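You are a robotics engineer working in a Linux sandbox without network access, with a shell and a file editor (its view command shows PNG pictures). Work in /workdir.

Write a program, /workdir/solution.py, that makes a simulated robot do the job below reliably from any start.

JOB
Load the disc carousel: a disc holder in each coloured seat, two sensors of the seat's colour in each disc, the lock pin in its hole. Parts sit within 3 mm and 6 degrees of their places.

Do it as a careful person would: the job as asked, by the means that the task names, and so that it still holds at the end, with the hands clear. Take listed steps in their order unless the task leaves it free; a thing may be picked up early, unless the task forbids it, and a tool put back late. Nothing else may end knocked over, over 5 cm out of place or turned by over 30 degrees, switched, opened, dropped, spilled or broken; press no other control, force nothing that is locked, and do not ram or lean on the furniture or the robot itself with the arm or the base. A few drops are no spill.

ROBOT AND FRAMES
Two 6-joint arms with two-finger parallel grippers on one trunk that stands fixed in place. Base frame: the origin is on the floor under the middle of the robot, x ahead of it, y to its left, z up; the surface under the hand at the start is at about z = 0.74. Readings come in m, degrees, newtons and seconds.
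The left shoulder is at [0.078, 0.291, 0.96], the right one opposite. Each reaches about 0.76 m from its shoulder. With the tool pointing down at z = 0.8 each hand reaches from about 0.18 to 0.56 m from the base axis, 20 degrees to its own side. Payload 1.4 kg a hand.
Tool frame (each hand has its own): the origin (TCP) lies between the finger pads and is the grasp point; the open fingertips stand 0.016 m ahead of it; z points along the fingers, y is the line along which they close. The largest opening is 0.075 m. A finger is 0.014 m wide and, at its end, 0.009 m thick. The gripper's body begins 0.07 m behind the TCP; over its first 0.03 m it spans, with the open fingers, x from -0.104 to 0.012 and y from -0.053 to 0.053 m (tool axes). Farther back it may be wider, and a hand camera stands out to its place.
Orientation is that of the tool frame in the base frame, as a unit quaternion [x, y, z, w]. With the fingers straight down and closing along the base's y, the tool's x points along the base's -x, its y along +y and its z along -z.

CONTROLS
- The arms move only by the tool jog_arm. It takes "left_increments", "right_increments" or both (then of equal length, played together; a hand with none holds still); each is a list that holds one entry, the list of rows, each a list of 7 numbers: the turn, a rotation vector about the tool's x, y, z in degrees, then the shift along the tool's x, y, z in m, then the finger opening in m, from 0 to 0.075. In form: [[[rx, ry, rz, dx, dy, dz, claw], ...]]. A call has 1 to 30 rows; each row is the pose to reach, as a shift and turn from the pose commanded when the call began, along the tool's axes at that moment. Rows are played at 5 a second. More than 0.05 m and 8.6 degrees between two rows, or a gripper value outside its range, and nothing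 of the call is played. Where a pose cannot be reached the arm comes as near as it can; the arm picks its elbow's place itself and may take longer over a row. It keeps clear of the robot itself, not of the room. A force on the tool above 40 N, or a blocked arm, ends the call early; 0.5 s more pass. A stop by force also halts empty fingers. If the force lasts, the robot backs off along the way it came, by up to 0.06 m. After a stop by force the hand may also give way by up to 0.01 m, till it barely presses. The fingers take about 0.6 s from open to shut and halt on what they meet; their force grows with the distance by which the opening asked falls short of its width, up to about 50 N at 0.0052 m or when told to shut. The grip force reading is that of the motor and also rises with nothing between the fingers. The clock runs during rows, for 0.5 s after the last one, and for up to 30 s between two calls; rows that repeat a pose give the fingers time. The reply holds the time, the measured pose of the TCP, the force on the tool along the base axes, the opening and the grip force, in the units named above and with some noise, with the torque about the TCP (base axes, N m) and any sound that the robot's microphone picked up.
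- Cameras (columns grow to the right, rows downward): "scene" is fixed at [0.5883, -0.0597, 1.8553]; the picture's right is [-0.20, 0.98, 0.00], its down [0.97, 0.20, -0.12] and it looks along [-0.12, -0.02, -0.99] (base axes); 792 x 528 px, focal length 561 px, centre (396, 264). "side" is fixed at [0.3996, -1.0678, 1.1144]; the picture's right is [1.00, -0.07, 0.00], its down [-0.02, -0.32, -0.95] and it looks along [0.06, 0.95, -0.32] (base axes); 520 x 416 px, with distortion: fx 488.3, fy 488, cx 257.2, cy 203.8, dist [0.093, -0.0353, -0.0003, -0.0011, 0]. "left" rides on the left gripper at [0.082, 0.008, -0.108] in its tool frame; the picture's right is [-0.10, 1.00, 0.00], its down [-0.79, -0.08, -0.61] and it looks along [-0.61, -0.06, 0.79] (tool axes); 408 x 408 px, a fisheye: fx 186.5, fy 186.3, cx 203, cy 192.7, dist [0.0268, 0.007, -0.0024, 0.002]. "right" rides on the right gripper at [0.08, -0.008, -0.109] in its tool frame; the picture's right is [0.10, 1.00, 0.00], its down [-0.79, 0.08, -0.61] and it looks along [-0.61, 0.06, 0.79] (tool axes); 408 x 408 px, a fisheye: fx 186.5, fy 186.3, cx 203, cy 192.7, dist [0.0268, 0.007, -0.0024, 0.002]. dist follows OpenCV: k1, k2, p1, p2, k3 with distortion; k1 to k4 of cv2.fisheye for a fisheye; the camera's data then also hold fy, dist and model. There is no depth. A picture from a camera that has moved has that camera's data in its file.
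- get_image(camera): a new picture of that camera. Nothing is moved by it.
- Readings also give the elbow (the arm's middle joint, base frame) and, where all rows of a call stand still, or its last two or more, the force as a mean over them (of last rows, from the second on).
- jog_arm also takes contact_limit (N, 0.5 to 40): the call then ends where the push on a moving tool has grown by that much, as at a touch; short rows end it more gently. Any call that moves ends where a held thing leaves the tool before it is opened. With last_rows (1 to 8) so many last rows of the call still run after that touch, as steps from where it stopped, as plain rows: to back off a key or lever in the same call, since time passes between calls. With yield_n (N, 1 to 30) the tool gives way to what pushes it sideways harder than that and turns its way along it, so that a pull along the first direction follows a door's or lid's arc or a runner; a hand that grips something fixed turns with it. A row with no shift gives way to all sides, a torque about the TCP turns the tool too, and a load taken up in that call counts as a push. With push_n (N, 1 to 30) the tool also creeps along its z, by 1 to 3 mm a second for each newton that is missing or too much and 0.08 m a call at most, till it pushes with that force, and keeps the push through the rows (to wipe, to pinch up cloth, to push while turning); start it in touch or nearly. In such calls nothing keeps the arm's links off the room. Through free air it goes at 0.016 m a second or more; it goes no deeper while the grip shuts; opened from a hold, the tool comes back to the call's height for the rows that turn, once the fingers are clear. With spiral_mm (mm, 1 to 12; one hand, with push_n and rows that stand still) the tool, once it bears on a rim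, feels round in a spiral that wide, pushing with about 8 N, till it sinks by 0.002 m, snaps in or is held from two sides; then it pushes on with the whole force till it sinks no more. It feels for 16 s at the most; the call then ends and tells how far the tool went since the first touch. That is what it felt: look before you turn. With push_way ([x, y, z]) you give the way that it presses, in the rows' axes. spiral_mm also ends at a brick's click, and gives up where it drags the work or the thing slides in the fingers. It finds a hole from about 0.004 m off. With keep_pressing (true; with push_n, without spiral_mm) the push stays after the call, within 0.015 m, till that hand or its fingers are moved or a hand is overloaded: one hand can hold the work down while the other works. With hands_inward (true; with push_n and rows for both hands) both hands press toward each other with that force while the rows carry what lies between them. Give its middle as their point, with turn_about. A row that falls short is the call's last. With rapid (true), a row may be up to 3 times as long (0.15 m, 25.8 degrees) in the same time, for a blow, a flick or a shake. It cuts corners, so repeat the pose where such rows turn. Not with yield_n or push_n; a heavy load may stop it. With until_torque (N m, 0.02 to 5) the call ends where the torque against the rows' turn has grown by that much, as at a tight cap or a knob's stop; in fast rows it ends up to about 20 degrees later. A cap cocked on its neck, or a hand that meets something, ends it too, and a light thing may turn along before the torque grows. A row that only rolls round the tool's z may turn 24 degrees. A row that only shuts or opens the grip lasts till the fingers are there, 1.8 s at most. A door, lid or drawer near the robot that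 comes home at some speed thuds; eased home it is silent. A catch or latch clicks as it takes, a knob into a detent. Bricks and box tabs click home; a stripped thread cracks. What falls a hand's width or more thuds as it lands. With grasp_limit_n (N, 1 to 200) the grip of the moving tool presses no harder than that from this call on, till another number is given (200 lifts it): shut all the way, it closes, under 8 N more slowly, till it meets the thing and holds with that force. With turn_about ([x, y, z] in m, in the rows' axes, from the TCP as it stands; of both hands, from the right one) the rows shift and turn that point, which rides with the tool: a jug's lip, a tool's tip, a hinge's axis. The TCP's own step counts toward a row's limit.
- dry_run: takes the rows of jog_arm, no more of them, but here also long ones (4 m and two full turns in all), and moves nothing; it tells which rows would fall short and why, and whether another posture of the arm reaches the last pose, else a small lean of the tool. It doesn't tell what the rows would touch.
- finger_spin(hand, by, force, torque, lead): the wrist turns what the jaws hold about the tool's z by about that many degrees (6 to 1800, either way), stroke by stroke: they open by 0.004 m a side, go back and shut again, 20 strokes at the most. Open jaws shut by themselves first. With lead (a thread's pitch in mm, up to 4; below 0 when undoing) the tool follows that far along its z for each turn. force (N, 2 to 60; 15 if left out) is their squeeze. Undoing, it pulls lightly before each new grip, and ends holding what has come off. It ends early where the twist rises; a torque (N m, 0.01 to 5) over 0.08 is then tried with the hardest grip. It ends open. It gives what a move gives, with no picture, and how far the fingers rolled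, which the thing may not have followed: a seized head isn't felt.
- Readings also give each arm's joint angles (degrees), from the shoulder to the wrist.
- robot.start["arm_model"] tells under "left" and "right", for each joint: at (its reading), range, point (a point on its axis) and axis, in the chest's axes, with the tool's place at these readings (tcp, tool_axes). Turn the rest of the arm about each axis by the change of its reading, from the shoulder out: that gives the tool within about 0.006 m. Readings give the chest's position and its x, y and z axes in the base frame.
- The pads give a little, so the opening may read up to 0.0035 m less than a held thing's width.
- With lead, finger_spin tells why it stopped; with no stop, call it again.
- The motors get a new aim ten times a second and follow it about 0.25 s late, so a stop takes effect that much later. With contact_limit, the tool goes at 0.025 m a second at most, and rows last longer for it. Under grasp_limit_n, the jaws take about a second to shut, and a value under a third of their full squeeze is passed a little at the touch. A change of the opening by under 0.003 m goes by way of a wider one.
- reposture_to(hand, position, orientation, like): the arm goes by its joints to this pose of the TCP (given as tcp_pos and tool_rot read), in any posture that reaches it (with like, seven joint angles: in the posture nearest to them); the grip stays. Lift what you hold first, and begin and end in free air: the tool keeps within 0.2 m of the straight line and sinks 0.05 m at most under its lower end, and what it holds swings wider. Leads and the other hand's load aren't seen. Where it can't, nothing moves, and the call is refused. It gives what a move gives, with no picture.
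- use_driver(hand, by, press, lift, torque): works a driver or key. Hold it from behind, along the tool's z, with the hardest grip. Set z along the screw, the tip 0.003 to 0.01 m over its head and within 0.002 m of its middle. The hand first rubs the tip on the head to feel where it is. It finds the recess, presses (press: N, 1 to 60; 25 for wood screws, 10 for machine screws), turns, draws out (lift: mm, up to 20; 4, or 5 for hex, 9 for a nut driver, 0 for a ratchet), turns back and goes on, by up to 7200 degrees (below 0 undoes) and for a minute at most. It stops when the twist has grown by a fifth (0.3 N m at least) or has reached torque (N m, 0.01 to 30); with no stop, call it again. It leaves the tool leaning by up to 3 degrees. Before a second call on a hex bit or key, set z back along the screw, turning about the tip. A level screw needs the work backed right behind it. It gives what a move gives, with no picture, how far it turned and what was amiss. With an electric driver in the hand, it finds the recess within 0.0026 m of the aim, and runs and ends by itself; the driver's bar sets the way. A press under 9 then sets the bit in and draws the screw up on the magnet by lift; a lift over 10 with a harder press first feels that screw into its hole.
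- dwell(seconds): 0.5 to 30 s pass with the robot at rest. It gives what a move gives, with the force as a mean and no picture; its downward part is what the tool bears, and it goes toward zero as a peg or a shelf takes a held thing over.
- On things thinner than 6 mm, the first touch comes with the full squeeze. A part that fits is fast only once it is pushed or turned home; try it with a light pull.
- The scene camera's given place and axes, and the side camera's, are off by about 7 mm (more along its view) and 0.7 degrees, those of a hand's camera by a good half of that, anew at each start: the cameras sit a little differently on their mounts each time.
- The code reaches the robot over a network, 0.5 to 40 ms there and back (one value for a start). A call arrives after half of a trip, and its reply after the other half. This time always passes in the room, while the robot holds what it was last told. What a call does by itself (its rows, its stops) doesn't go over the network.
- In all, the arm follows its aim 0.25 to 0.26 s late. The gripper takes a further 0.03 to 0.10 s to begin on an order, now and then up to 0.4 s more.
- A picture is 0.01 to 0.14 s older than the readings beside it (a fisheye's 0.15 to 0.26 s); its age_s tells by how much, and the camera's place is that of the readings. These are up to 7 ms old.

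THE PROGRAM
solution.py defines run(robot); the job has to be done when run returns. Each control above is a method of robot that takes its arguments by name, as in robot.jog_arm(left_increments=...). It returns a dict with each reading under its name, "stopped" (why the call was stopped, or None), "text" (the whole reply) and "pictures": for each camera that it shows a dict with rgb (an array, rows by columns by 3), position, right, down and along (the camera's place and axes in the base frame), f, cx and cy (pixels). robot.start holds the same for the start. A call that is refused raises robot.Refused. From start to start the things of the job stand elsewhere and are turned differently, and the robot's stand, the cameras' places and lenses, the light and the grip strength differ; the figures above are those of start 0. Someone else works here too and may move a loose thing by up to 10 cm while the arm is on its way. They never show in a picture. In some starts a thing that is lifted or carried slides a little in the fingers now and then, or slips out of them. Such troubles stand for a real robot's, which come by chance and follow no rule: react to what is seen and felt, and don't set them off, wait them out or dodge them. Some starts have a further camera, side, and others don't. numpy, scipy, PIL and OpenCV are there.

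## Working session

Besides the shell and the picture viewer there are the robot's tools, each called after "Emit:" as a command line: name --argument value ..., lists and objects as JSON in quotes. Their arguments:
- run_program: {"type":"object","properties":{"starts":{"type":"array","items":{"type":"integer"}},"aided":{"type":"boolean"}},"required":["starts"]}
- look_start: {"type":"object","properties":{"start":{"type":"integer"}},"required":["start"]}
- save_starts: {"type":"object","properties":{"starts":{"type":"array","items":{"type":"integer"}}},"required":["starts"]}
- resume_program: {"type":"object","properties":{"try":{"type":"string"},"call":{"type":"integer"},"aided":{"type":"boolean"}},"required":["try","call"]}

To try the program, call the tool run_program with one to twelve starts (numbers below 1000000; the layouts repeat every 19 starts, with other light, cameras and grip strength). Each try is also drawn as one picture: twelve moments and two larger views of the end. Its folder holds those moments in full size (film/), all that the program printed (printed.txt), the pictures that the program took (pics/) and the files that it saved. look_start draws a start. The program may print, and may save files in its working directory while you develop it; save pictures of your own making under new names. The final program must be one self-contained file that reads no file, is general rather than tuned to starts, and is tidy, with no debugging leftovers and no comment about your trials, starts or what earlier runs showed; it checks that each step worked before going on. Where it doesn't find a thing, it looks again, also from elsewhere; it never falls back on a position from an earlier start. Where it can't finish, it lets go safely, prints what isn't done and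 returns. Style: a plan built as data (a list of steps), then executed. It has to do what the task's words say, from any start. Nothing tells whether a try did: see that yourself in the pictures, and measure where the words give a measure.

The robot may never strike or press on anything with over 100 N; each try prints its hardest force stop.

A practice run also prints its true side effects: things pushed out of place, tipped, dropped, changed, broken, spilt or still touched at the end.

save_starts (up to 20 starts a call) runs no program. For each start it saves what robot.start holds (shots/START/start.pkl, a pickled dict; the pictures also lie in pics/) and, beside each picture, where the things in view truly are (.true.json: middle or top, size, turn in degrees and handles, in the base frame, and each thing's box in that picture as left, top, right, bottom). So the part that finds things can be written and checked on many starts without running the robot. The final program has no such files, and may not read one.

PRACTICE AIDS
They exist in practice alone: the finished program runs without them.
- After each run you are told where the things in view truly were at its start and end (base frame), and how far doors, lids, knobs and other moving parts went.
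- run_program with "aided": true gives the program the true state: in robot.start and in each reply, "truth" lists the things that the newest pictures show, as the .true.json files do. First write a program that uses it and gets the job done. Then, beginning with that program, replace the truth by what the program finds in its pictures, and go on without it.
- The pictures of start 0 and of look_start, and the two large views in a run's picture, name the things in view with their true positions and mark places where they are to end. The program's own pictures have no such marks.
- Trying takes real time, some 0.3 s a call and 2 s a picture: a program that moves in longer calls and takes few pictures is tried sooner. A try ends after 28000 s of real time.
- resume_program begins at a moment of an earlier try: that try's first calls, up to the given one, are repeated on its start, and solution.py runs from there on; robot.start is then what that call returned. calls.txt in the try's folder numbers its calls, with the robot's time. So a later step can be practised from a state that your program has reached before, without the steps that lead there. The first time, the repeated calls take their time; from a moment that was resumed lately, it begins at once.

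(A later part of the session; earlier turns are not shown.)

View /workdir/tmp/a.png

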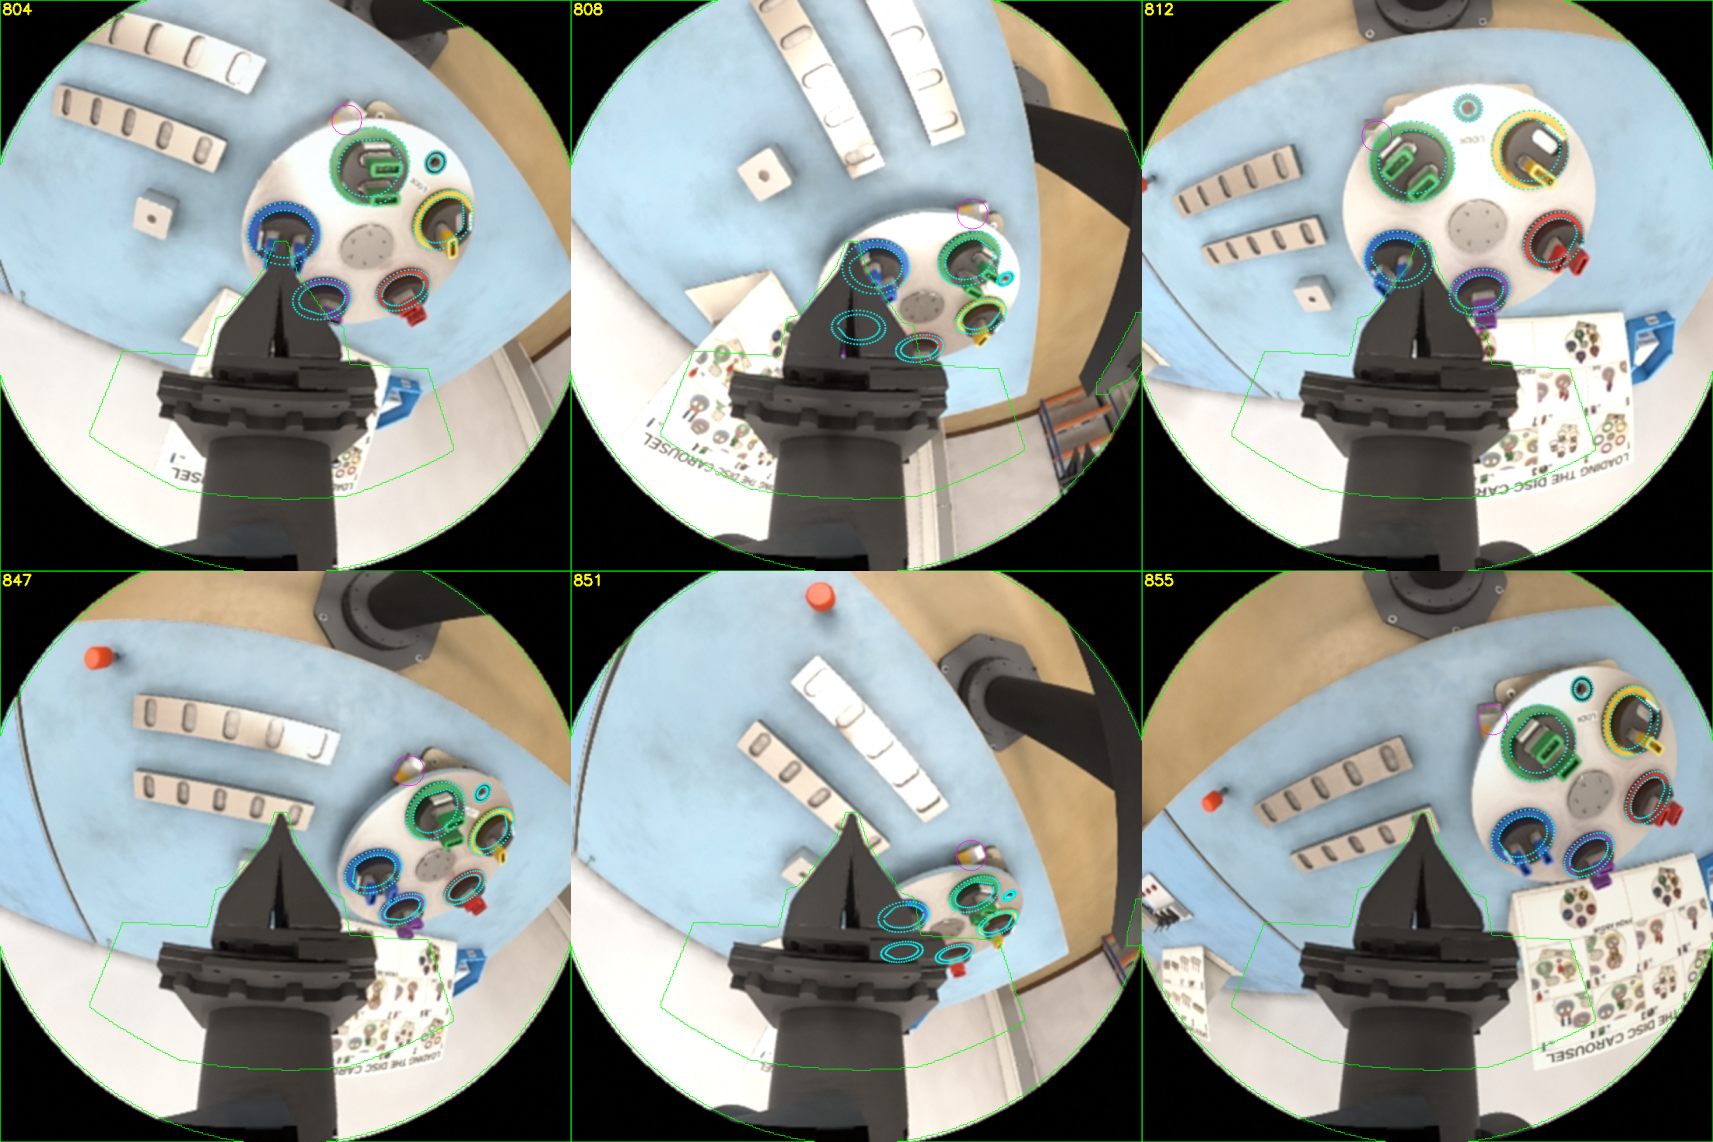

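```bash
cd /workdir && cat src/p4_plan.py && sed -n 1,140p src/p1_shapes.py
```

```text
# ---------------------------------------------------------------- choosing grasps and ways

HEADINGS = np.arange(24) * 15 * DEG
TILTS = np.array([-40, -32, -24, -16, -8, 0, 8, 16, 22, 28, 33, 37, 41, 45, 50]) * DEG
HOVER, SPARE, DETOUR, ROUGH_COST, DRAG_COST = 35 * MM, 7 * MM, 2.0, 2.0, 7.0
STEEP = -np.cos(56 * DEG)
SEATED_TOP = PLATE_TOP + DISC_HEIGHT

# The tool's frame in the part's, the part's width there, how far the fingers may shut, and how little it is liked.
Grasp = namedtuple("Grasp", "frame width shut cost square")
# How far the fingers may be rolled and turned on a sensor, which they square up as they shut.
Skew = namedtuple("Skew", "turn widening cost")
SKEWS = [Skew(pose(turn(Z, yaw * DEG) @ turn(Y, roll * DEG)), (abs(roll) / 8 + abs(yaw) / 4) * MM,
              3 * bool(roll or yaw) + (abs(roll) + abs(yaw)) / 12)
         for yaw in (0, -16, 16) for roll in (0, -12, 12, -24, 24)]
# One carry: who takes which part, how, and to which frame; the last one ends in the part's place.
Leg = namedtuple("Leg", "arm part grasp skew goal last cost")


def pad_at(height, tilt):
    """Where the pads are when the tips of tilted fingers are as low as for upright pads at some height."""
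    tip, edge = FINGER_ROOM[0, 0] - PAD[2], FINGER_ROOM[0, 1]
    return (height - tip + tip * np.cos(tilt) + edge * abs(np.sin(tilt))) * Z


def square_holds(kind, heading, tilt):
    """Where the pads may take a standing part squarely from a heading: point, width there, and cost."""
    across, (thin, wide), centre = abs(np.sin(heading)), 2 * kind.head.half, pad_at(kind.grip_height, tilt)
    if kind is PIN_KIND:
        return [(centre + up * MM * Z, wide, up / 5) for up in (0, 5)]
    if kind is DISC_KIND:
        short = wide / 2 - DISC.flat if across > 0.999 else 0
        return [(centre - short / 2 * X + up * MM * Z, wide - short, up) for up in (0, 3) if short or across < 0.72]
    if across > 0.999:
        return [(centre + MM * (along * Y + up * Z), thin, (abs(along) + up) / 6)
                for along in (-7, 0, 7) for up in (0, 7)]
    return [(centre + 6 * MM * Z, wide, 1.0)] if across < 0.001 else []


def rough_holds(kind, heading, tilt):
    """Holds askew or off the middle, which only do for carrying a hemmed-in part to a free spot."""
    (ahead, aside, _), holds = turn(Z, heading).T, []
    alongs, ups = ((-9, 0, 9), (0, 3)) if kind is DISC_KIND else ((-5, 0, 5), (-4, 7 * (kind is SENSOR_KIND)))
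    for up in ups:
        span = (kind.bulk if up < 0 else kind.head).points @ aside[:2]
        centre = pad_at(kind.grip_height + up * MM, tilt) + (span.max() + span.min()) / 2 * aside
        centre -= 6 * MM * np.sin(tilt) * ahead * (kind is DISC_KIND)
        holds += [(centre + along * MM * ahead, np.round(np.ptp(span), 3), ROUGH_COST + 2 * (along / alongs[-1]) ** 2)
                  for along in alongs]
    return holds


def standing_grasps(holds, headings):
    square = holds is square_holds
    return {kind: [Grasp(pose(axes, point - axes @ PAD), width, width if square else min(width, *2 * kind.head.half),
                         cost + (tilt / (28 * DEG)) ** 2, square)
                   for heading in headings for tilt, axes in zip(TILTS, pointing(heading, TILTS))
                   for point, width, cost in holds(kind, heading, tilt)] for kind in KINDS}


def stray_grasps(kind):
    """Grasps from all round for a part that doesn't stand, those from above its head first."""
    tilts, grasps = np.arange(36) * 10 * DEG, []
    for heading in HEADINGS[::6 if kind is SENSOR_KIND else 3]:
        across = turn(Z, heading) @ Y
        span = kind.head.points @ across[:2]
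        centre = head_of(kind) + 2 * MM * Z + (span.max() + span.min()) / 2 * across
        grasps += [(axes, centre, np.round(np.ptp(span), 3), 0) for axes in pointing(heading, tilts)]
    for side in (-90 * DEG, 90 * DEG):
        grasps += [(axes, kind.height / 2 * Z, kind.height, 1) for axes in turn(X, side) @ pointing(0, tilts)]
    grasps = [Grasp(pose(axes, centre - axes @ (PAD + back * MM * Z)), width, width, cost + (back / 8) ** 2, True)
              for axes, centre, width, cost in grasps for back in (0, 4, 8, 12)]
    return sorted(grasps, key=lambda grasp: grasp.frame[2, 2])


GRASPS, ROUGH_GRASPS = standing_grasps(square_holds, HEADINGS), standing_grasps(rough_holds, np.arange(48) * 7.5 * DEG)
STRAY_GRASPS = {kind: stray_grasps(kind) for kind in KINDS}


def touches(part):
    """Ways to set a corner of the shut fingertips on top of a part, best into a slot."""
    top, tips = np.r_[part.solid.mean(0)[:2], part.top], finger_points(FINGER_ROOM[:1], 0).reshape(-1, 3)
    points = [(top, 2)] + [(top + 0.65 * part.kind.head.half.max() * way, 3) for way in turn(Z, HEADINGS[::3]) @ X]
    if part.kind is DISC_KIND and part.upright:
        points += [(moved(part.frame @ slot, np.array([[0, along * MM, SLOT_DEPTH - 2 * MM]]))[0], abs(along) / 10)
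                   for slot in SLOTS.values() for along in (-6, 0, 6)]
    return [Grasp(inverse(part.frame) @ pose(axes, point - axes @ tips[(tips @ axes[2]).argmin()]),
                  0.0, 0.0, cost + (tilt / (28 * DEG)) ** 2, False)
            for tilt in np.array([-32, -24, -16, 16, 28, 40]) * DEG for roll in (-15 * DEG, 15 * DEG)
            for axes in pointing(HEADINGS, tilt) @ turn(X, roll) for point, cost in points]


def skewed(grasp, skew):
    """A grasp as it is before the fingers shut."""
    pad = pose(position=moved(grasp.frame, PAD[None])[0])
    allowed = grasp.width < 15 * MM or not skew.cost
    return Grasp(pad @ skew.turn @ inverse(pad) @ grasp.frame, grasp.width + skew.widening, grasp.shut,
                 grasp.cost + skew.cost if allowed else np.inf, grasp.square)


def twins(kind, frame):
    """The frames in which a part looks the same as in the given one."""
    yaws = {DISC_KIND: HEADINGS[:1], SENSOR_KIND: HEADINGS[::12], PIN_KIND: HEADINGS}[kind]
    return frame @ pose(turn(Z, yaws))


def nearest_twin(kind, frame, other):
    frames = twins(kind, frame)
    return frames[(frames[:, :3, :3] * other[:3, :3]).sum((1, 2)).argmax()]


def narrowness(gaps):
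    """The cost of the hand's gaps from things."""
    return np.where(gaps > -2 * MM, shortfall(gaps, 12 * MM, 7 * MM) + shortfall(gaps, 5 * MM, 1.8 * MM), np.inf)


def frames_of(grasps):
    return np.array([grasp.frame for grasp in grasps])


def attitudes_for(part):
    """How a part may be set down on its way: standing if it stands, and else on one of its sides."""
    sides = HEADINGS[::3 if part.kind is DISC_KIND else 6]
    return [np.eye(3)] if part.upright else turn(Y, 90 * DEG) @ turn(Z, sides)


def poor_sight(part, eyes):
    """The cost of seeing a part at a flat angle, or only past the carousel's edge."""
    rays = unit(eyes - part.head)
    passing = part.head + rays / np.maximum(rays[:, 2:], 0.05) * max(SEATED_TOP - part.head[2], 0)
    return shortfall(rays[:, 2], 0.6, 0.3) + 1.5 * (PLATE.gap(passing) < 0) * (part.head[2] < PLATE_TOP)


class Planner:
    """Chooses arm, grasp and way for a part, clear of everything else."""

    def __init__(self, arms, card):
        self.arms, self.card, self.failures = arms, card, []

    def gaps(self, arm, tools, shut, opening, parts):
        """How far the hand stays from table and card, from things, and from the trunk, at some tool frames."""
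        opening, obstacles = min(opening, WIDEST), STATION + [part.obstacle for part in parts]
        points = moved(tools, hand_points(opening, arm.mount))
        return np.array([np.minimum(points[..., 2] + 6 * MM, card_gaps(self.card, points)).min(1),
                         np.minimum(least_gaps(points, obstacles), finger_gaps(tools, shut, opening, obstacles)),
                         arm.chain.trunk_gaps(arm.reach(tools)[0]) - 5 * MM])

    def clearance(self, arm, tool, opening, parts):
        return self.gaps(arm, tool[None], opening, opening, parts).min()

    def costs(self, arm, frames, grasps, parts, exactness=1.0):
        """For each frame of a part and each grasp: the cost of the arm being there.

        A nearly straight arm is unsteady, which matters the more, the more exact it has to be.
        """
        tools = frames[:, None] @ frames_of(grasps)
        joints, margins = arm.reach(tools)
        margins = np.minimum(margins, arm.reach(lifted(tools, exactness * 12 * MM))[1])
        strokes = np.array([(grasp.shut, grasp.width) for grasp in grasps])
        costs = (shortfall(margins, 10 * DEG, 7 * DEG) + shortfall(joints[..., 2], 42 * DEG, 8 * DEG)
                 + exactness * shortfall(joints[..., 2], 58 * DEG, 30 * DEG))
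        costs[(margins < 2 * DEG) | (tools[..., 2, 2] > STEEP)] = np.inf
        for failed in [tool for other, tool in self.failures if other is arm]:
            near = np.linalg.norm((tools - failed)[..., :2, 3], axis=-1) < 30 * MM
            costs += 5 * near * np.exp(-np.linalg.norm((tools - failed)[..., :3, :3], axis=(-2, -1)) / 0.5)
        sight = np.linspace(arm.mount[:3, 3], PAD, 14)[:9]
        screens = [Obstacle(TRUNK, arm.base, TRUNK_TOP - TABLE_HEIGHT), *FURNITURE]
        for shut, width in np.unique(strokes, axis=0):
            chosen = np.isfinite(costs) & (strokes == (shut, width)).all(1)
            if chosen.any():
                gaps = self.gaps(arm, tools[chosen], shut, width + SPARE, parts)
                blindness = shortfall(least_gaps(moved(tools[chosen], sight), screens), 14 * MM, 7 * MM)
                costs[chosen] += narrowness(gaps).sum(0) + np.minimum(blindness, 10)
        return costs

    def take_costs(self, part, grasps, others):
        """For each arm and grasp: the cost of picking a part up."""
        tools = part.frame @ frames_of(grasps)
        costs = np.array([self.costs(arm, part.frame[None], grasps, others)[0]
                          + poor_sight(part, (tools @ arm.mount)[:, :3, 3]) for arm in self.arms])
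        return costs + [grasp.cost for grasp in grasps]

    def takes(self, part, others):
        """Grasps for a part, the square ones first; for each arm and grasp the least cost, and the skew for that."""
        grasps, rough = (GRASPS if part.upright else STRAY_GRASPS)[part.kind], ROUGH_GRASPS[part.kind]
        costs = [self.take_costs(part, grasps, others)]
        if part.kind is SENSOR_KIND and part.upright and costs[0].min() > SKEWS[1].cost:
            costs += [self.take_costs(part, [skewed(grasp, skew) for grasp in grasps], others) for skew in SKEWS[1:]]
        costs, skews = np.min(costs, 0), np.argmin(costs, 0)
        if part.upright and costs.min() > ROUGH_COST + DETOUR:
            grasps, costs = grasps + rough, np.c_[costs, self.take_costs(part, rough, others)]
        return grasps, costs, np.pad(skews, ((0, 0), (0, len(grasps) - skews.shape[1])))

    def room(self, points, obstacles):
        """How far points of the table are from some obstacles, from the card and from the near edge."""
        gaps = [section.gap(moved(inverse(frame), points)) for section, frame, _ in obstacles]
        return np.min([*gaps, card_gaps(self.card, points * (1, 1, 0)), points[:, 0] - NEAR_EDGE], 0)

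    def spots(self, arms, kind, attitude, others):
        """Frames at free places on the table, by place and yaw, in which a part may be set down."""
        grid = box_points((-120, -300, 0), (240, 300, 0), (25, 41, 1))
        gaps = self.room(grid, STATION + [other.obstacle for other in others])
        gaps -= (kind.bulk if attitude[2, 2] > 0.5 else kind.fallen).half.max()
        stretch = np.array([np.linalg.norm((grid - arm.shoulder)[:, :2], axis=1) for arm in arms])
        merit = np.minimum(gaps, 45 * MM) * 3 - np.maximum(np.abs(stretch - 0.36).max(0), 0.06)
        merit[gaps < 10 * MM] = -np.inf
        spots = []
        while len(spots) < 6 and np.isfinite(merit.max()):
            spots.append(grid[merit.argmax()])
            merit[np.linalg.norm(grid - spots[-1], axis=1) < 40 * MM] = -np.inf
        return pose(turn(Z, HEADINGS), np.reshape(spots, (-1, 1, 3))) @ resting(kind, attitude)

    def parkings(self, leg, parts):
        """Frames in which a held part may be set down again, the best first, and last where it was."""
        spots = np.concatenate([self.spots([leg.arm], leg.part.kind, attitude, parts)
                                for attitude in attitudes_for(leg.part)])
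        costs = np.array([self.costs(leg.arm, frames, [leg.grasp], parts)[:, 0] for frames in spots])
        best = [spots[k, costs[k].argmin()] for k in np.argsort(costs.min(1))[:3] if costs[k].min() < np.inf]
        return best + [leg.part.frame]

    def legs(self, part, goal, parts, detour=DETOUR, later=()):
        """Ways to carry a part on: to its goal, or else to a spot from which that is easier.

        For a part that doesn't stand, the goal is to stand on the table.
        The later parts will be on the carousel by the time a part is fetched from its spot.
        """
        kind, others = part.kind, [other for other in parts if other is not part]
        grasps, takes, skews = self.takes(part, others)
        finals = [grasp for grasp in grasps if grasp.square and grasp.frame[2, 2] < STEEP]
        goals = [twins(kind, goal) if part.upright else np.concatenate(self.spots([arm], kind, np.eye(3), others)[:3])
                 for arm in self.arms]
        puts = np.array([self.costs(arm, frames, finals, others, 3.0 if part.upright else 1.0)
                         for arm, frames in zip(self.arms, goals)])
        direct = takes[:, None, :len(finals)] + puts
        a, g, k = np.unravel_index(direct.argmin(), direct.shape)
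        legs = [Leg(self.arms[a], part, grasps[k], SKEWS[skews[a, k]], goals[a][g], part.upright, direct.min())]
        onward = puts.min(1) + [grasp.cost for grasp in finals]
        bounds = takes.min(1)[:, None] + onward.min(1) + detour
        for (a, b), attitude in product(sorted(np.ndindex(2, 2), key=lambda pair: bounds[pair]), attitudes_for(part)):
            if bounds[a, b] >= min(leg.cost for leg in legs):
                break
            tools = resting(kind, attitude) @ frames_of(grasps)
            lowest = moved(tools, hand_points(SPARE, self.arms[a].mount))[..., 2].min(1)
            low = np.where(tools[:, 2, 2] < STEEP, narrowness(lowest + 6 * MM), np.inf)
            firsts, seconds = np.argsort(takes[a] + low)[:16], np.argsort(onward[b] + low[:len(finals)])[:16]
            for frames in self.spots([self.arms[a], self.arms[b]], kind, attitude, others):
                down = self.costs(self.arms[a], frames, [grasps[k] for k in firsts], others)
                up = self.costs(self.arms[b], frames, [grasps[k] for k in seconds], others + list(later))
                total = takes[a, firsts] + down + (up + onward[b, seconds]).min(1)[:, None] + detour
                y, k = np.unravel_index(total.argmin(), total.shape)
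                legs.append(Leg(self.arms[a], part, grasps[firsts[k]], SKEWS[skews[a, firsts[k]]],
                                frames[y], False, total.min()))
        return [leg for leg in legs if np.isfinite(leg.cost)]

    def drags(self, part, parts, detour):
        """Ways to draw a part over the table, also from under the plate, to where it is easier to take."""
        others, grasps, legs = [other for other in parts if other is not part], touches(part), []
        starts, size = self.take_costs(part, grasps, others), part.obstacle.section.half.max()
        tall = part.top > PLATE_BOTTOM
        obstacles = (STATION if tall else FURNITURE) + [other.obstacle for other in others]
        for heading, length in product(HEADINGS, (50 * MM, 85 * MM)):
            path = pose(position=np.linspace(0, length, 6)[:, None] * (turn(Z, heading) @ X))
            gaps = self.room((path @ part.obstacle.frame)[:, :3, 3], obstacles) - size
            if gaps.min() > min(gaps[0] - MM, 5 * MM) and gaps[-1] > 10 * MM:
                end = Part(part.colour, path[-1] @ part.frame)
                onward = self.takes(Part(part.colour, path[-2] @ part.frame), others)[1].min()
                after = onward + detour + DRAG_COST * (1 + 3 * tall)
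                for arm, costs in zip(self.arms, starts):
                    best = np.argsort(costs)[:24]
                    way = self.costs(arm, path @ part.frame, [grasps[k] for k in best], others)
                    costs = costs[best] + way.max(0) - np.minimum(way[0], 99) + after + 10 * length
                    legs.append(Leg(arm, part, grasps[best[costs.argmin()]], SKEWS[0], end.frame, False, costs.min()))
        return [leg for leg in legs if np.isfinite(leg.cost)]

"""Load the disc carousel: five disc holders, two sensors in each, then the lock pin.

All work is done in the carousel's frame: origin on the table under its axle, x towards
the purple seat, z up. Lengths are in metres. The motors' readings are some degrees off,
so each arm is calibrated on the coloured seats, and every grasp and every insertion is
aimed with the hand's camera.
"""
from collections import Counter, namedtuple
from dataclasses import dataclass
from itertools import product

import cv2
import numpy as np
from scipy import ndimage
from scipy.spatial.transform import Rotation

MM = 0.001
DEG = np.pi / 180
X, Y, Z = np.eye(3)


class Trouble(Exception):
    """A step did not work."""


# ---------------------------------------------------------------- poses

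def turn(axis, angle):
    """Rotation matrices about one unit axis."""
    x, y, z = axis
    cross = np.array([[0, -z, y], [z, 0, -x], [-y, x, 0]])
    angle = np.asarray(angle, float)[..., None, None]
    return np.eye(3) + np.sin(angle) * cross + (1 - np.cos(angle)) * (cross @ cross)


def pose(rotation=np.eye(3), position=(0, 0, 0)):
    position = np.asarray(position, float)
    frames = np.zeros(np.broadcast_shapes(rotation.shape[:-2], position.shape[:-1]) + (4, 4))
    frames[..., :3, :3], frames[..., :3, 3], frames[..., 3, 3] = rotation, position, 1
    return frames


def inverse(frame):
    return np.linalg.inv(frame)


def moved(frame, points):
    """The points of a frame, in its parent frame."""
    return points @ np.swapaxes(frame[..., :3, :3], -1, -2) + frame[..., None, :3, 3]


def lifted(frame, height):
    return pose(position=height * Z) @ frame


def backed(tool, distance):
    """A tool frame drawn back as nearly upward as the fingers can slide along what is between them."""
    return pose(position=distance * unit(Z - tool[2, 1] * tool[:3, 1])) @ tool


def standing(x, y, z=0.0, yaw=0.0):
    return pose(turn(Z, yaw), (x, y, z))


def yaw_of(frame):
    return np.arctan2(frame[1, 0], frame[0, 0])


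def levelled(frame, like):
    """A frame with the height and the attitude of another one."""
    return pose(turn(Z, yaw_of(frame @ inverse(like))) @ like[:3, :3], (*frame[:2, 3], like[2, 3]))


def nudge(steps):
    """The frames of (shift, rotation vector) six-vectors."""
    steps = np.asarray(steps, float)
    rotation = Rotation.from_rotvec(steps[..., 3:].reshape(-1, 3)).as_matrix()
    return pose(rotation.reshape(steps.shape[:-1] + (3, 3)), steps[..., :3])


def steps_of(frames):
    """The inverse of nudge."""
    vectors = Rotation.from_matrix(frames[..., :3, :3].reshape(-1, 3, 3)).as_rotvec()
    return np.concatenate([frames[..., :3, 3], vectors.reshape(frames.shape[:-2] + (3,))], -1)


def pointing(heading, tilt):
    """Tool axes with the fingers down, tilted towards a heading; they close across it."""
    return turn(Z, heading) @ turn(Y, -np.asarray(tilt)) @ np.diag([-1.0, 1.0, -1.0])


def unit(vectors):
    return vectors / (np.linalg.norm(vectors, axis=-1, keepdims=True) + 1e-12)


def shortfall(value, enough, scale):
    return (np.maximum(enough - value, 0) / scale) ** 2


# ---------------------------------------------------------------- shapes

class Section:
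    """A convex cross-section: a box with round corners, cut off at x = flat (all in mm)."""

    def __init__(self, half_x, half_y, corner=0.0, flat=np.inf):
        self.half, self.corner, self.flat = np.array([half_x, half_y]) * MM, corner * MM, flat * MM
        angles = (np.arange(144) + 0.5) * 2.5 * DEG
        points = 1.5 * self.half * np.c_[np.cos(angles), np.sin(angles)]
        for _ in range(2):
            slopes = [self.gap(points + step) - self.gap(points - step) for step in np.eye(2) * 1e-5]
            self.normals = unit(np.stack(slopes, -1))
            for _ in range(30):
                points = points * (1 - self.gap(points) / self.half.max() / 1.5)[:, None]
        self.points = points

    def gap(self, points):
        """The distance of points from the section; below zero inside it."""
        beyond = np.abs(points[..., :2]) - self.half + self.corner
        u, v = beyond[..., 0], beyond[..., 1]
        box = np.hypot(np.maximum(u, 0), np.maximum(v, 0)) + np.minimum(np.maximum(u, v), 0)
        return np.maximum(box - self.corner, points[..., 0] - self.flat)

    def prism(self, low, high):
        return np.vstack([np.c_[self.points[::4], np.full(36, z)] for z in (low, high)])


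def circle(radius, flat=np.inf):
    return Section(radius, radius, radius, flat)


TABLE_HEIGHT = 0.74
PLATE, PLATE_BOTTOM, PLATE_TOP = circle(136.5), 34 * MM, 46 * MM
RING, RING_TOP = circle(37.3), 52 * MM
SEAT, SEAT_DEPTH = circle(29.65, flat=26.35), RING_TOP - PLATE_TOP
SEATS = {colour: standing(0, 0, PLATE_TOP, 72 * DEG * index) @ standing(92 * MM, 0)
         for index, colour in enumerate(("purple", "red", "yellow", "green", "blue"))}
DISC, DISC_HEIGHT = circle(29, flat=25.3), 20 * MM
MARK, MARK_PLACE = Section(1.63, 11.1), standing(24.07 * MM, 0, 20.3 * MM)
SLOT, SLOT_DEPTH = Section(6.25, 14.75, 4.75), 9 * MM
SLOTS = {"inner": standing(-13 * MM, 0, DISC_HEIGHT - SLOT_DEPTH),
```

```bash
cd /workdir && sed -n 140,330p src/p1_shapes.py
```

```text
SLOTS = {"inner": standing(-13 * MM, 0, DISC_HEIGHT - SLOT_DEPTH),
         "outer": standing(13 * MM, 0, DISC_HEIGHT - SLOT_DEPTH)}
HUB = circle(33)
LOCK_RING, LOCK_HOLE, LOCK_DEPTH = circle(12.1), circle(8), 24 * MM
LOCK = standing(-116 * MM, 0, PLATE_TOP - LOCK_DEPTH)

# A kind of part: its bulk; its head, which is told by colour; the stem under that; where it is gripped.
Kind = namedtuple("Kind", "name bulk height head head_low head_top stem grip_height fallen")
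DISC_KIND = Kind("disc holder", DISC, DISC_HEIGHT, DISC, 1.5 * MM, DISC_HEIGHT, None, 18 * MM, circle(31))
SENSOR_KIND = Kind("sensor", Section(5.5, 14, 3), 36 * MM, Section(5.3, 12.55, 3.5), 21.3 * MM, 36.7 * MM,
                   Section(5.4, 13, 3), 26 * MM, circle(23))
PIN_KIND = Kind("lock pin", circle(11.5), 46 * MM, circle(11.1), 24 * MM, 43.5 * MM, circle(4.5), 39 * MM, circle(25))
KINDS = (DISC_KIND, SENSOR_KIND, PIN_KIND)


def head_of(kind):
    return (kind.head_low + kind.head_top) / 2 * Z


def resting(kind, attitude):
    """The frame of a part that rests on the table, turned somehow, with its middle over the origin."""
    lowest = (kind.bulk.prism(0, kind.height) @ attitude[2]).min()
    return pose(attitude, (*(-kind.height / 2 * attitude[:2, 2]), -lowest))


# The parts by colour: kind, number, paint, and hue and saturation against the table's colour.
Sort = namedtuple("Sort", "kind count paint hue saturation")
SORTS = {"black": Sort(DISC_KIND, 5, None, None, None),
         "green": Sort(SENSOR_KIND, 2, (55, 150, 75), 125, 0.55),
         "blue": Sort(SENSOR_KIND, 2, (55, 105, 205), -138, 0.55),
         "purple": Sort(SENSOR_KIND, 2, (150, 70, 180), -59, 0.40),
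         "red": Sort(SENSOR_KIND, 2, (210, 55, 55), 3, 0.95),
         "yellow": Sort(SENSOR_KIND, 2, (235, 180, 45), 36, 0.80),
         "orange": Sort(PIN_KIND, 1, (230, 80, 35), 11, 1.2)}


def similar(colour, other):
    """Whether two colours may be taken for each other."""
    return "black" in (colour, other) or abs(SORTS[colour].hue - SORTS[other].hue) < 20


# Upright prisms that the hands keep clear of: the carousel's foot, racks and bin, and its plate above the table.
Obstacle = namedtuple("Obstacle", "section frame top")
FURNITURE = [Obstacle(Section(136, 80), standing(0, 0), 12 * MM),
             Obstacle(Section(20, 111), standing(-3 * MM, -292 * MM), 13 * MM),
             Obstacle(Section(20, 111), standing(-95 * MM, -292 * MM), 13 * MM),
             Obstacle(Section(24, 24), standing(91 * MM, -235 * MM), 31 * MM),
             Obstacle(Section(120, 95), standing(395 * MM, 390 * MM), 130 * MM)]
STATION = [*FURNITURE, Obstacle(PLATE, standing(0, 0), PLATE_TOP),
           *[Obstacle(RING, seat, RING_TOP) for seat in SEATS.values()]]
NEAR_EDGE = -0.19
CARD_WIDTH, CARD_LEAN = 430 * MM, 29 * DEG


def card_gaps(card, points):
    """The distance of points from the instruction card, which leans back from the frame at the middle of its foot."""
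    x, y, z = np.moveaxis(moved(inverse(card), points), -1, 0)
    return np.maximum(np.minimum(z, 0.3) * np.sin(CARD_LEAN) - x * np.cos(CARD_LEAN), np.abs(y) - CARD_WIDTH / 2)


def least_gaps(points, obstacles):
    """The least distance of each set of points from some obstacles, up to 2 cm."""
    least, low, high = np.full(len(points), 0.02), points.min(1), points.max(1)
    for section, frame, top in obstacles:
        beyond = np.maximum(low - frame[:3, 3], frame[:3, 3] - high)[:, :2].max(1)
        near = (beyond < np.linalg.norm(section.half) + 0.02) & (low[:, 2] < top + 0.02)
        if near.any():
            aside, above = section.gap(moved(inverse(frame), points[near])), points[near, :, 2] - top
            gaps = np.where((aside > 0) & (above > 0), np.hypot(aside, above), np.maximum(aside, above))
            least[near] = np.minimum(least[near], gaps.min(1))
    return least


# A finger's outline along the tool's z: z, near edge, far edge, thickness.
FINGER = MM * np.array([[17, 6.1, -6.2, 2.4], [8, 6.5, -14.2, 3.7], [0, 6.4, -20.3, 5.1],
                        [-10, 6.4, -26.5, 7.0], [-20, 7.1, -32.8, 10.3], [-32, 6.9, -40.7, 15.4],
                        [-44, 7.3, -49.9, 20.1], [-50, 12, -90, 23], [-70, 12, -90, 23]])
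# The room that a finger needs, as boxes that reach back from their z.
FINGER_ROOM = MM * np.array([[19.5, 7, -7, 9], [14, 7, -15, 9], [7.5, 7, -31, 9.4], [-4.5, 7, -50, 18],
                             [-18, 7, -72, 18], [-27, 7, -90, 24], [-38, 7, -98, 31]])
PAD = 10 * MM * Z
WIDEST = 75 * MM


def finger_points(shape, opening):
    """The corners of both fingers, by finger and section."""
    z, near, far, thickness = shape.T
    finger = np.stack([np.c_[x, opening / 2 + y, z] for x in (near, far) for y in (0 * thickness, thickness)], 1)
    return np.stack([finger, finger * (1, -1, 1)])


def finger_gaps(tools, shut, opening, obstacles):
    """For each tool frame: about how far fingers that open or shut stay from the obstacles' top edges, up to 2 cm."""
    rims = np.vstack([moved(frame, np.c_[section.points, np.full(len(section.points), top - frame[2, 3])])
                      for section, frame, top in obstacles])
    near = (rims > tools[:, :3, 3].min(0) - 0.12) & (rims < tools[:, :3, 3].max(0) + 0.12)
    x, y, z = np.moveaxis(moved(inverse(tools), rims[near.all(1)]), -1, 0)
    y, stroke = np.abs(y) - opening / 2, (opening - shut) / 2
    close = (y > -0.02 - stroke) & (y < 0.05) & (x < 0.03) & (z < 0.04 + np.minimum(x / 2, 0))
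    x, y, z, least = x[close], y[close], z[close], np.full(len(tools), 0.02)
    gaps = [np.max([x - near, far - x, -y - stroke, y - thickness, z - tip], 0)
            for tip, near, far, thickness in FINGER_ROOM]
    np.minimum.at(least, close.nonzero()[0], np.min(gaps, 0))
    return least


def box_points(low, high, counts):
    axes = [np.linspace(*span) for span in zip(low, high, counts)]
    return MM * np.stack(np.meshgrid(*axes), -1).reshape(-1, 3)


# Where the floor shows beyond the table's near edge, at the table's height.
FLOOR_TILES = [box_points((-200, y, 0), (2, y + 40, 0), (2, 2, 1)) + NEAR_EDGE * X for y in range(-720, 720, 40)]
BODY = box_points((-104, -53, -70), (12, 53, -100), (7, 7, 2))
CAMERA_BOX = box_points((-13, -13, -26), (13, 13, 1), (3, 3, 2))


def hand_points(opening, mount):
    return np.vstack([finger_points(FINGER_ROOM, opening).reshape(-1, 3), BODY, moved(mount, CAMERA_BOX)])


# The robot keeps balls on either side of each hand (x, y, z, radius) off its upper arm and its shoulder plate.
HAND_BALLS = MM * np.array([[x, side * y, z, radius] for side in (1, -1) for x, y, z, radius in (
    (9, 49, 16, 19), (-5, 42, -10, 38), (1, 55, -45, 32), (-83, 45, -59, 44),
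    (-34, 26, -46, 61), (-33, 0, -137, 77), (81, 4, -126, 38))])
TRUNK_CENTRE, TRUNK_HALF, ARM_RADIUS = np.array([0, 0, 0.8235]), np.array([0.14, 0.42, 0.0235]), 28 * MM
# That plate as the cameras see it, and in tiles: what it surely covers, and the front rim that it may cover.
TRUNK, TRUNK_TOP = Section(163, 437), 0.859
TRUNK_TILES = np.array([[box_points((back, y, 859), (front, y + 25, 859), (2, 2, 1)) for y in range(-450, 450, 25)]
                        for back, front in ((55, 100), (100, 145), (135, 174))])


@dataclass(eq=False)
class Part:
    colour: str
    frame: np.ndarray
    error: float = np.inf
    match: float = 0.0
    view: object = None

    @property
    def kind(self):
        return SORTS[self.colour].kind

    @property
    def upright(self):
        return bool(self.frame[2, 2] > 0.94)

    @property
    def on_table(self):
        return self.solid[:, 2].min() < 3 * MM

    @property
    def solid(self):
        return moved(self.frame, self.kind.bulk.prism(0, self.kind.height))

    @property
    def top(self):
        return self.solid[:, 2].max()

    @property
    def obstacle(self):
        if self.upright:
            return Obstacle(self.kind.bulk, self.frame, self.top)
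        return Obstacle(self.kind.fallen, pose(position=self.solid.mean(0)), self.top)

    @property
    def head(self):
        return moved(self.frame, head_of(self.kind)[None])[0]

    @property
    def merit(self):
        return self.match ** 2 / self.error

    def distance(self, other):
        return np.linalg.norm((self.head - other.head)[:2])

    def may_be(self, other):
        """Whether this sighting may be of a part that is known already."""
        doubt = 2 * self.error * (self.colour == other.colour)
        return self.distance(other) < self.kind.bulk.half.min() + other.kind.bulk.half.min() + doubt
```

```bash
cd /workdir && cat dev/wrap.py dev/inject.py dev/noscene.py; sed -n 300,335p src/p5_job.py
```

```text
# ---- dev wrap
import pickle, time, traceback, sys
np.set_printoptions(precision=4,suppress=True,linewidth=200)
LOG=[];NOTES=[];TXT=[];JOB=[]
def say(*a): TXT.append(f"{len(LOG)-1:4d} "+' '.join(str(x) for x in a))
def mm(v): return '['+' '.join(f'{x*1000:.1f}' for x in v)+']'
def six(e): return mm(e[:3])+'['+' '.join(f'{x/DEG:.1f}' for x in e[3:])+']'
class Logged:
    def __init__(s,robot): s.r=robot;s.start=robot.start;s.Refused=robot.Refused
    def __getattr__(s,name):
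        def call(**kw):
            t=time.time();r=getattr(s.r,name)(**kw);LOG.append((name,kw,r,time.time()-t))
            odd={k:v for k,v in r.items() if v and not k.startswith(('left_','right_','chest','left joints','right joints')) and k not in('text','time_s','truth','pictures')}
            if odd: say('TEXT',odd)
            return r
        return call
def hook(cls,name):
    def deco(f):
        old=getattr(cls,name)
        setattr(cls,name,lambda s,*a,**k:f(old,s,*a,**k))
    return deco
@hook(Arm,'send')
def _(old,s,commands,**kw):
    q0,c0=s.joints,s.command
    try: return old(s,commands,**kw)
    finally: NOTES.append(('send',len(LOG),s.side,dict(q0=q0,c0=c0,cmds=np.array(commands),q=s.joints,slack=s.slack,tool=s.tool,opening=s.opening,width=s.width)))
@hook(Arm,'look')
def _(old,s,*a,**kw):
    before=s.trim@s.model.camera(s.joints,s.slack);t0=s.tool
    LASTEDGE.clear();v=old(s,*a,**kw);v.index=len(LOG);f,w=LASTEDGE[0],LASTEDGE[-1];v.width=s.width
    v.fit=w if w.matched>40 and w.share>max(f.share+.15,.7) else f
    if v.fit is not f: say('  WIDER',f.matched,round(f.share,2),six(w.steps))
    NOTES.append(('look',len(LOG),s.side,dict(frame=v.frame,located=v.located,fit=tuple(v.fit),q=s.joints,slack=s.slack,width=s.width,mount=s.mount,state=s.model.state,before=before,hidden=np.packbits(v.hidden))))
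    say('  look',s.side[0],v.located,v.fit.matched,round(v.fit.share,2),'tip moved',mm(moved(s.tool,PAD[None])[0]-moved(t0,PAD[None])[0]),'q',(s.joints/DEG).round(0).astype(int).tolist())
    return v
@hook(Arm,'settle')
def _(old,s,goal,leeway,point=PAD,over=0.0,**kw):
    def m():
        a,b=s.slopes(goal,point);return a-a[2]*(b[1]/b[1,2]-np.eye(6)[2]) if over else a
    n=len(LOG);m0=m();r=old(s,goal,leeway,point,over,**kw)
    NOTES.append(('settle',len(LOG),s.side,dict(goal=goal,over=over,n=len(LOG)-n,ok=r,miss=m(),point=point)))
    say('  settle',r,len(LOG)-n,mm(m0[:3]),'->',six(m()));return r
@hook(Arm,'inch')
def _(old,s,steps,**kw):
    q=s.joints;r=old(s,steps,**kw);NOTES.append(('inch',len(LOG),s.side,dict(q0=q,q=s.joints,steps=steps,short=r,breakaway=s.breakaway,dip=bool(kw))));return r
@hook(Arm,'dip')
def _(old,s,drop,point=PAD):
    t=s.tool;old(s,drop,point);say('  dip',mm([drop]),'moved',mm(s.miss(t,point)),'F',LOG[-1][2][s.side+'_contact_force'])
@hook(Search,'missed')
def _(old,s,aim):
    old(s,aim);say('  MISSED',mm(aim),'next',mm(s.aim()))
@hook(Job,'sight')
def _(old,s,arm,holder=None):
    try: return old(s,arm,holder)
    finally: NOTES.append(('sight',len(LOG),arm.side,dict(colour=arm.held.colour,held=arm.held.frame,tool=arm.tool,holder=holder.frame if holder else None)))
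@hook(Arm,'press')
def _(old,s,drop,shake=0.0):
    t=s.tool;p=s.held.frame[:3,3];old(s,drop,shake);say('  press',mm([drop,shake]),'moved',mm(s.miss(t,p)),'F',LOG[-1][2][s.side+'_contact_force'])
@hook(Arm,'line')
def _(old,s,goal,*a,**kw):
    r=old(s,goal,*a,**kw);say('  line z',mm(goal[2:3,3]),'miss',mm(s.miss(goal)),'F',r[s.side+'_contact_force']);return r
@hook(Arm,'grip')
def _(old,s,*a,**kw):
    r=old(s,*a,**kw);say('  grip',mm([s.opening,s.width]),r[s.side+'_gripper_force']);return r
@hook(Job,'refit')
def _(old,s,view,part,*a,**kw):
    f0=part.frame;r=old(s,view,part,*a,**kw)
    NOTES.append(('refit',getattr(view,'index',0),part.colour,dict(before=f0,frame=part.frame,fit=tuple(r))))
    say('    refit',part.colour,f'{r.matched}/{r.seen}',six(steps_of(inverse(f0)@part.frame)),'at',mm(part.frame[:3,3]),round(yaw_of(part.frame)/DEG,1));return r
def pd(p): return f"{p.colour[:3]}{'' if p.upright else '_'}{mm(p.head)}{round(yaw_of(p.frame)/DEG) if p.upright else p.frame[2,:3].round(2).tolist()}/{p.match:.2f}"
@hook(Job,'take')
def _(old,s,leg):
    part,grasp=leg.part,leg.grasp;NOTES.append(('take',len(LOG),leg.arm.side,dict(colour=part.colour,frame=part.frame,grasp=grasp.frame,width=grasp.width,skew=leg.skew.turn,last=leg.last,carousel=leg.arm.model.carousel,parts=[(p.colour,p.frame) for p in s.loose],fitted={k:(p.colour,p.frame) for k,p in s.fitted.items()})))
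    say(' TAKE',leg.arm.side,pd(part),'' if grasp.square else 'ROUGH','tilt',round(np.arcsin(-(part.frame@grasp.frame)[2,0])/DEG),'w',mm([grasp.width]),'pad',mm(moved(grasp.frame,PAD[None])[0]),'skew',(steps_of(leg.skew.turn)[4:]/DEG).round(),'cost',round(leg.cost,1),'last',leg.last);old(s,leg)
    say('  held off',six(steps_of(grasp.frame@leg.arm.held.frame)))
@hook(Job,'drag')
def _(old,s,leg):
    part,grasp=leg.part,leg.grasp;NOTES.append(('take',len(LOG),leg.arm.side,dict(colour=part.colour,frame=part.frame,grasp=grasp.frame,width=grasp.width,skew=leg.skew.turn,last=leg.last,carousel=leg.arm.model.carousel,parts=[(p.colour,p.frame) for p in s.loose],fitted={k:(p.colour,p.frame) for k,p in s.fitted.items()})))
    say(' DRAG',leg.arm.side,pd(part),'by',mm((leg.goal-part.frame)[:3,3]),'tilt',round(np.arcsin(-(part.frame@grasp.frame)[2,0])/DEG),'cost',round(leg.cost,1));old(s,leg)
@hook(Job,'strays')
def _(old,s,*a):
    for p in old(s,*a):
        if p.match>0.15: say('  stray',pd(p))
        yield p
@hook(Job,'insert')
def _(old,s,arm,goal,depth,holder):
    NOTES.append(('put',len(LOG),arm.side,dict(goal=holder.frame@goal if holder else goal,depth=depth,held=arm.held.frame)));say(' PUT',mm((holder.frame@goal if holder else goal)[:3,3]));return old(s,arm,goal,depth,holder)
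@hook(Job,'set_down')
def _(old,s,leg,place):
    NOTES.append(('put',len(LOG),leg.arm.side,dict(goal=place,depth=0,held=leg.arm.held.frame)));say(' DOWN',pd(Part(leg.part.colour,place)),'tilt',round(np.arcsin(-(place@leg.grasp.frame)[2,0])/DEG));return old(s,leg,place)
@hook(Job,'sits')
def _(old,s,view,p,place,*a):
    ok=old(s,view,p,place,*a);NOTES.append(('sits',len(LOG),'',dict(frame=p.frame,place=place,ok=ok,colour=p.colour)))
    say('  sits' if ok else '  NOT SITS',p.colour,'off',six(steps_of(inverse(place)@nearest_twin(p.kind,p.frame,place))));return ok
@hook(Job,'attempt')
def _(old,s,action,*a):
    def act(*a):
        try: action(*a)
        except (Trouble,s.robot.Refused) as t: say('TROUBLE',t);raise
        except Exception: say('TROUBLE BUG',traceback.format_exc());print(traceback.format_exc(limit=-3));raise
    return old(s,act,*a)
@hook(Job,'hunt')
def _(old,s,place,colours,step=None):
    n=len(s.loose);i=len(LOG);old(s,place,colours,step);say(' HUNT',mm(place),colours,'found',[pd(p) for p in s.loose[n:]])
    NOTES.append(('hunt',len(LOG),'',dict(first=i,place=place,colours=colours,parts=[(p.colour,p.frame) for p in s.loose[:n]],fitted={k:(p.colour,p.frame) for k,p in s.fitted.items()},found=[(p.colour,p.frame) for p in s.loose[n:]])))
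@hook(Job,'recognise')
def _(old,s,views,step):
    ok=old(s,views,step);say(' RECOGNISE',step.name,ok,six(LASTFIT[0].steps),LASTFIT[0].matched,LASTFIT[0].seen);return ok
LASTEDGE=[];_fe=fit_edges
def fit_edges(*a,**k):
    r=_fe(*a,**k);LASTEDGE.append(r);return r
LASTFIT=[];_fp=fit_part
def fit_part(*a,**k):
    r=_fp(*a,**k);LASTFIT[:]=[r[1]];return r
_rise=rise
def rise(view,disc):
    r=_rise(view,disc);say('  rise',mm([r]));return r
@hook(Job,'fit')
def _(old,s,step):
    if step.name in s.fitted: return
    JOB[:]=[s];say('STEP',step.name,'loose',[(p.colour[:3],round(float(p.match),2)) for p in s.loose] if step is STEPS[0] else len(s.loose));old(s,step)
    if step.name not in s.fitted: say('GAVE UP',[pd(p) for p in s.loose])
def finish():
    pics={}
    for i,l in enumerate(LOG):
        for c,p in l[2].get('pictures',{}).items() if i else ():
            p['rgb']=cv2.imencode('.png',p['rgb'])[1]
            if c!='scene': pics[i]=p.pop('rgb')
    keys=list(pics)
    for k in range(0,len(keys),100): pickle.dump({i:pics[i] for i in keys[k:k+100]},open(f'pics{k//100}.pkl','wb'))
    pickle.dump((LOG,NOTES),open('log.pkl','wb'));open('log.txt','w').write('\n'.join(TXT)+'\n')
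_run=run
def run(robot):
    LOG.append(('start',{},robot.start,0));t=time.time()
    try: _run(Logged(robot))
    except Exception: print(traceback.format_exc(limit=-4))
    finally:
        finish()
        print('real',round(time.time()-t),'in calls',round(sum(l[3] for l in LOG)),'calls',len(LOG))


INJECT=[]
_get=Logged.__getattr__
def _inj(s,name):
    call=_get(s,name)
    if name!='jog_arm': return call
    def jog(**kw):
        (key,(rows,)),=kw.items()
        if not INJECT or not key.startswith(INJECT[0].side) or len(rows)<6: return call(**kw)
        k=min(int(INJECT[1]*len(rows)),len(rows)-1);arm=INJECT[0];INJECT.clear()
        rows=[r if i<k else r[:6]+[min(arm.width+0.008,0.075)] for i,r in enumerate(rows[:k+3])]
        say('INJECT row',k);call(**{key:[rows]})
        return dict(call(**{key:[[[0]*7]*4]}),stopped='injected slip')
    return jog
Logged.__getattr__=_inj
_lc=locate_carousel
def locate_carousel(picture,tilt):
    if not tilt or (NOLEFT and not SKIPPED):
        if tilt: SKIPPED.append(1)
        raise Trouble('forced miss')
    r=_lc(picture,tilt);print('carousel by hand',r[0][:3,3],round(yaw_of(r[0])/DEG,1),LASTEDGE[-1].matched);return r
SKIPPED=[];_run2=run
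def run(robot):
    global NOLEFT
    NOLEFT=int(robot.start['pictures']['left']['rgb'].sum())%2
    _run2(robot)

    def confirm(self, view, part, aside, yaw, extra=(), least=0):
        """Fit a resting part to a view, past whatever stands before it; tells whether the view agrees."""
        eye = view.frame[:3, 3]
        nearer = [other for other in self.others(part) if other.head[2] > part.head[2] - 15 * MM
                  and np.linalg.norm(other.head - eye) < np.linalg.norm(part.head - eye)]
        hidden = view.hidden | view.cover([other.solid for other in [*nearer, *extra]])
        on_plate = part.head[2] > PLATE_TOP
        if not on_plate:
            hidden |= self.carousel_cover(view)
        up = aside / 1000 if on_plate else (0.7 if view.located else 1.5) * MM
        fit = self.refit(view, part, resting_spread(view, part, aside, up, yaw), hidden, on_plate)
        return fit.matched >= max(0.45 * fit.seen - 6, least)

    def sits(self, view, part, place, leeway=3.5 * DEG):
        """Whether a view shows a part in its place on the carousel, turned by less than a leeway."""
        seen = self.confirm(view, part, 2 * MM, 3 * DEG, least=8)
        seen = seen and (part.kind is not DISC_KIND or self.filled(view, place))
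        offset = steps_of(inverse(place) @ nearest_twin(part.kind, part.frame, place))
        return seen and np.linalg.norm(offset[:3]) < 2.8 * MM and (abs(offset[5]) < leeway or part.kind is PIN_KIND)

    def shows(self, view, step):
        """Whether a view shows the part of a step in its place."""
        part = self.fitted[step.name]
        frame, sits = part.frame, self.sits(view, part, self.place_of(step), 5 * DEG)
        part.frame = frame
        return sits

    def inspect(self):
        """Strike off the fitted parts that no view shows in their places any more."""
        doubted = [step for step in STEPS if step.name in self.fitted]
        for step in doubted:
            for view in self.looks_at(nominal(step).head) if step in doubted else ():
                doubted = [other for other in doubted if not self.shows(view, other)]
                if step not in doubted:
                    break
```

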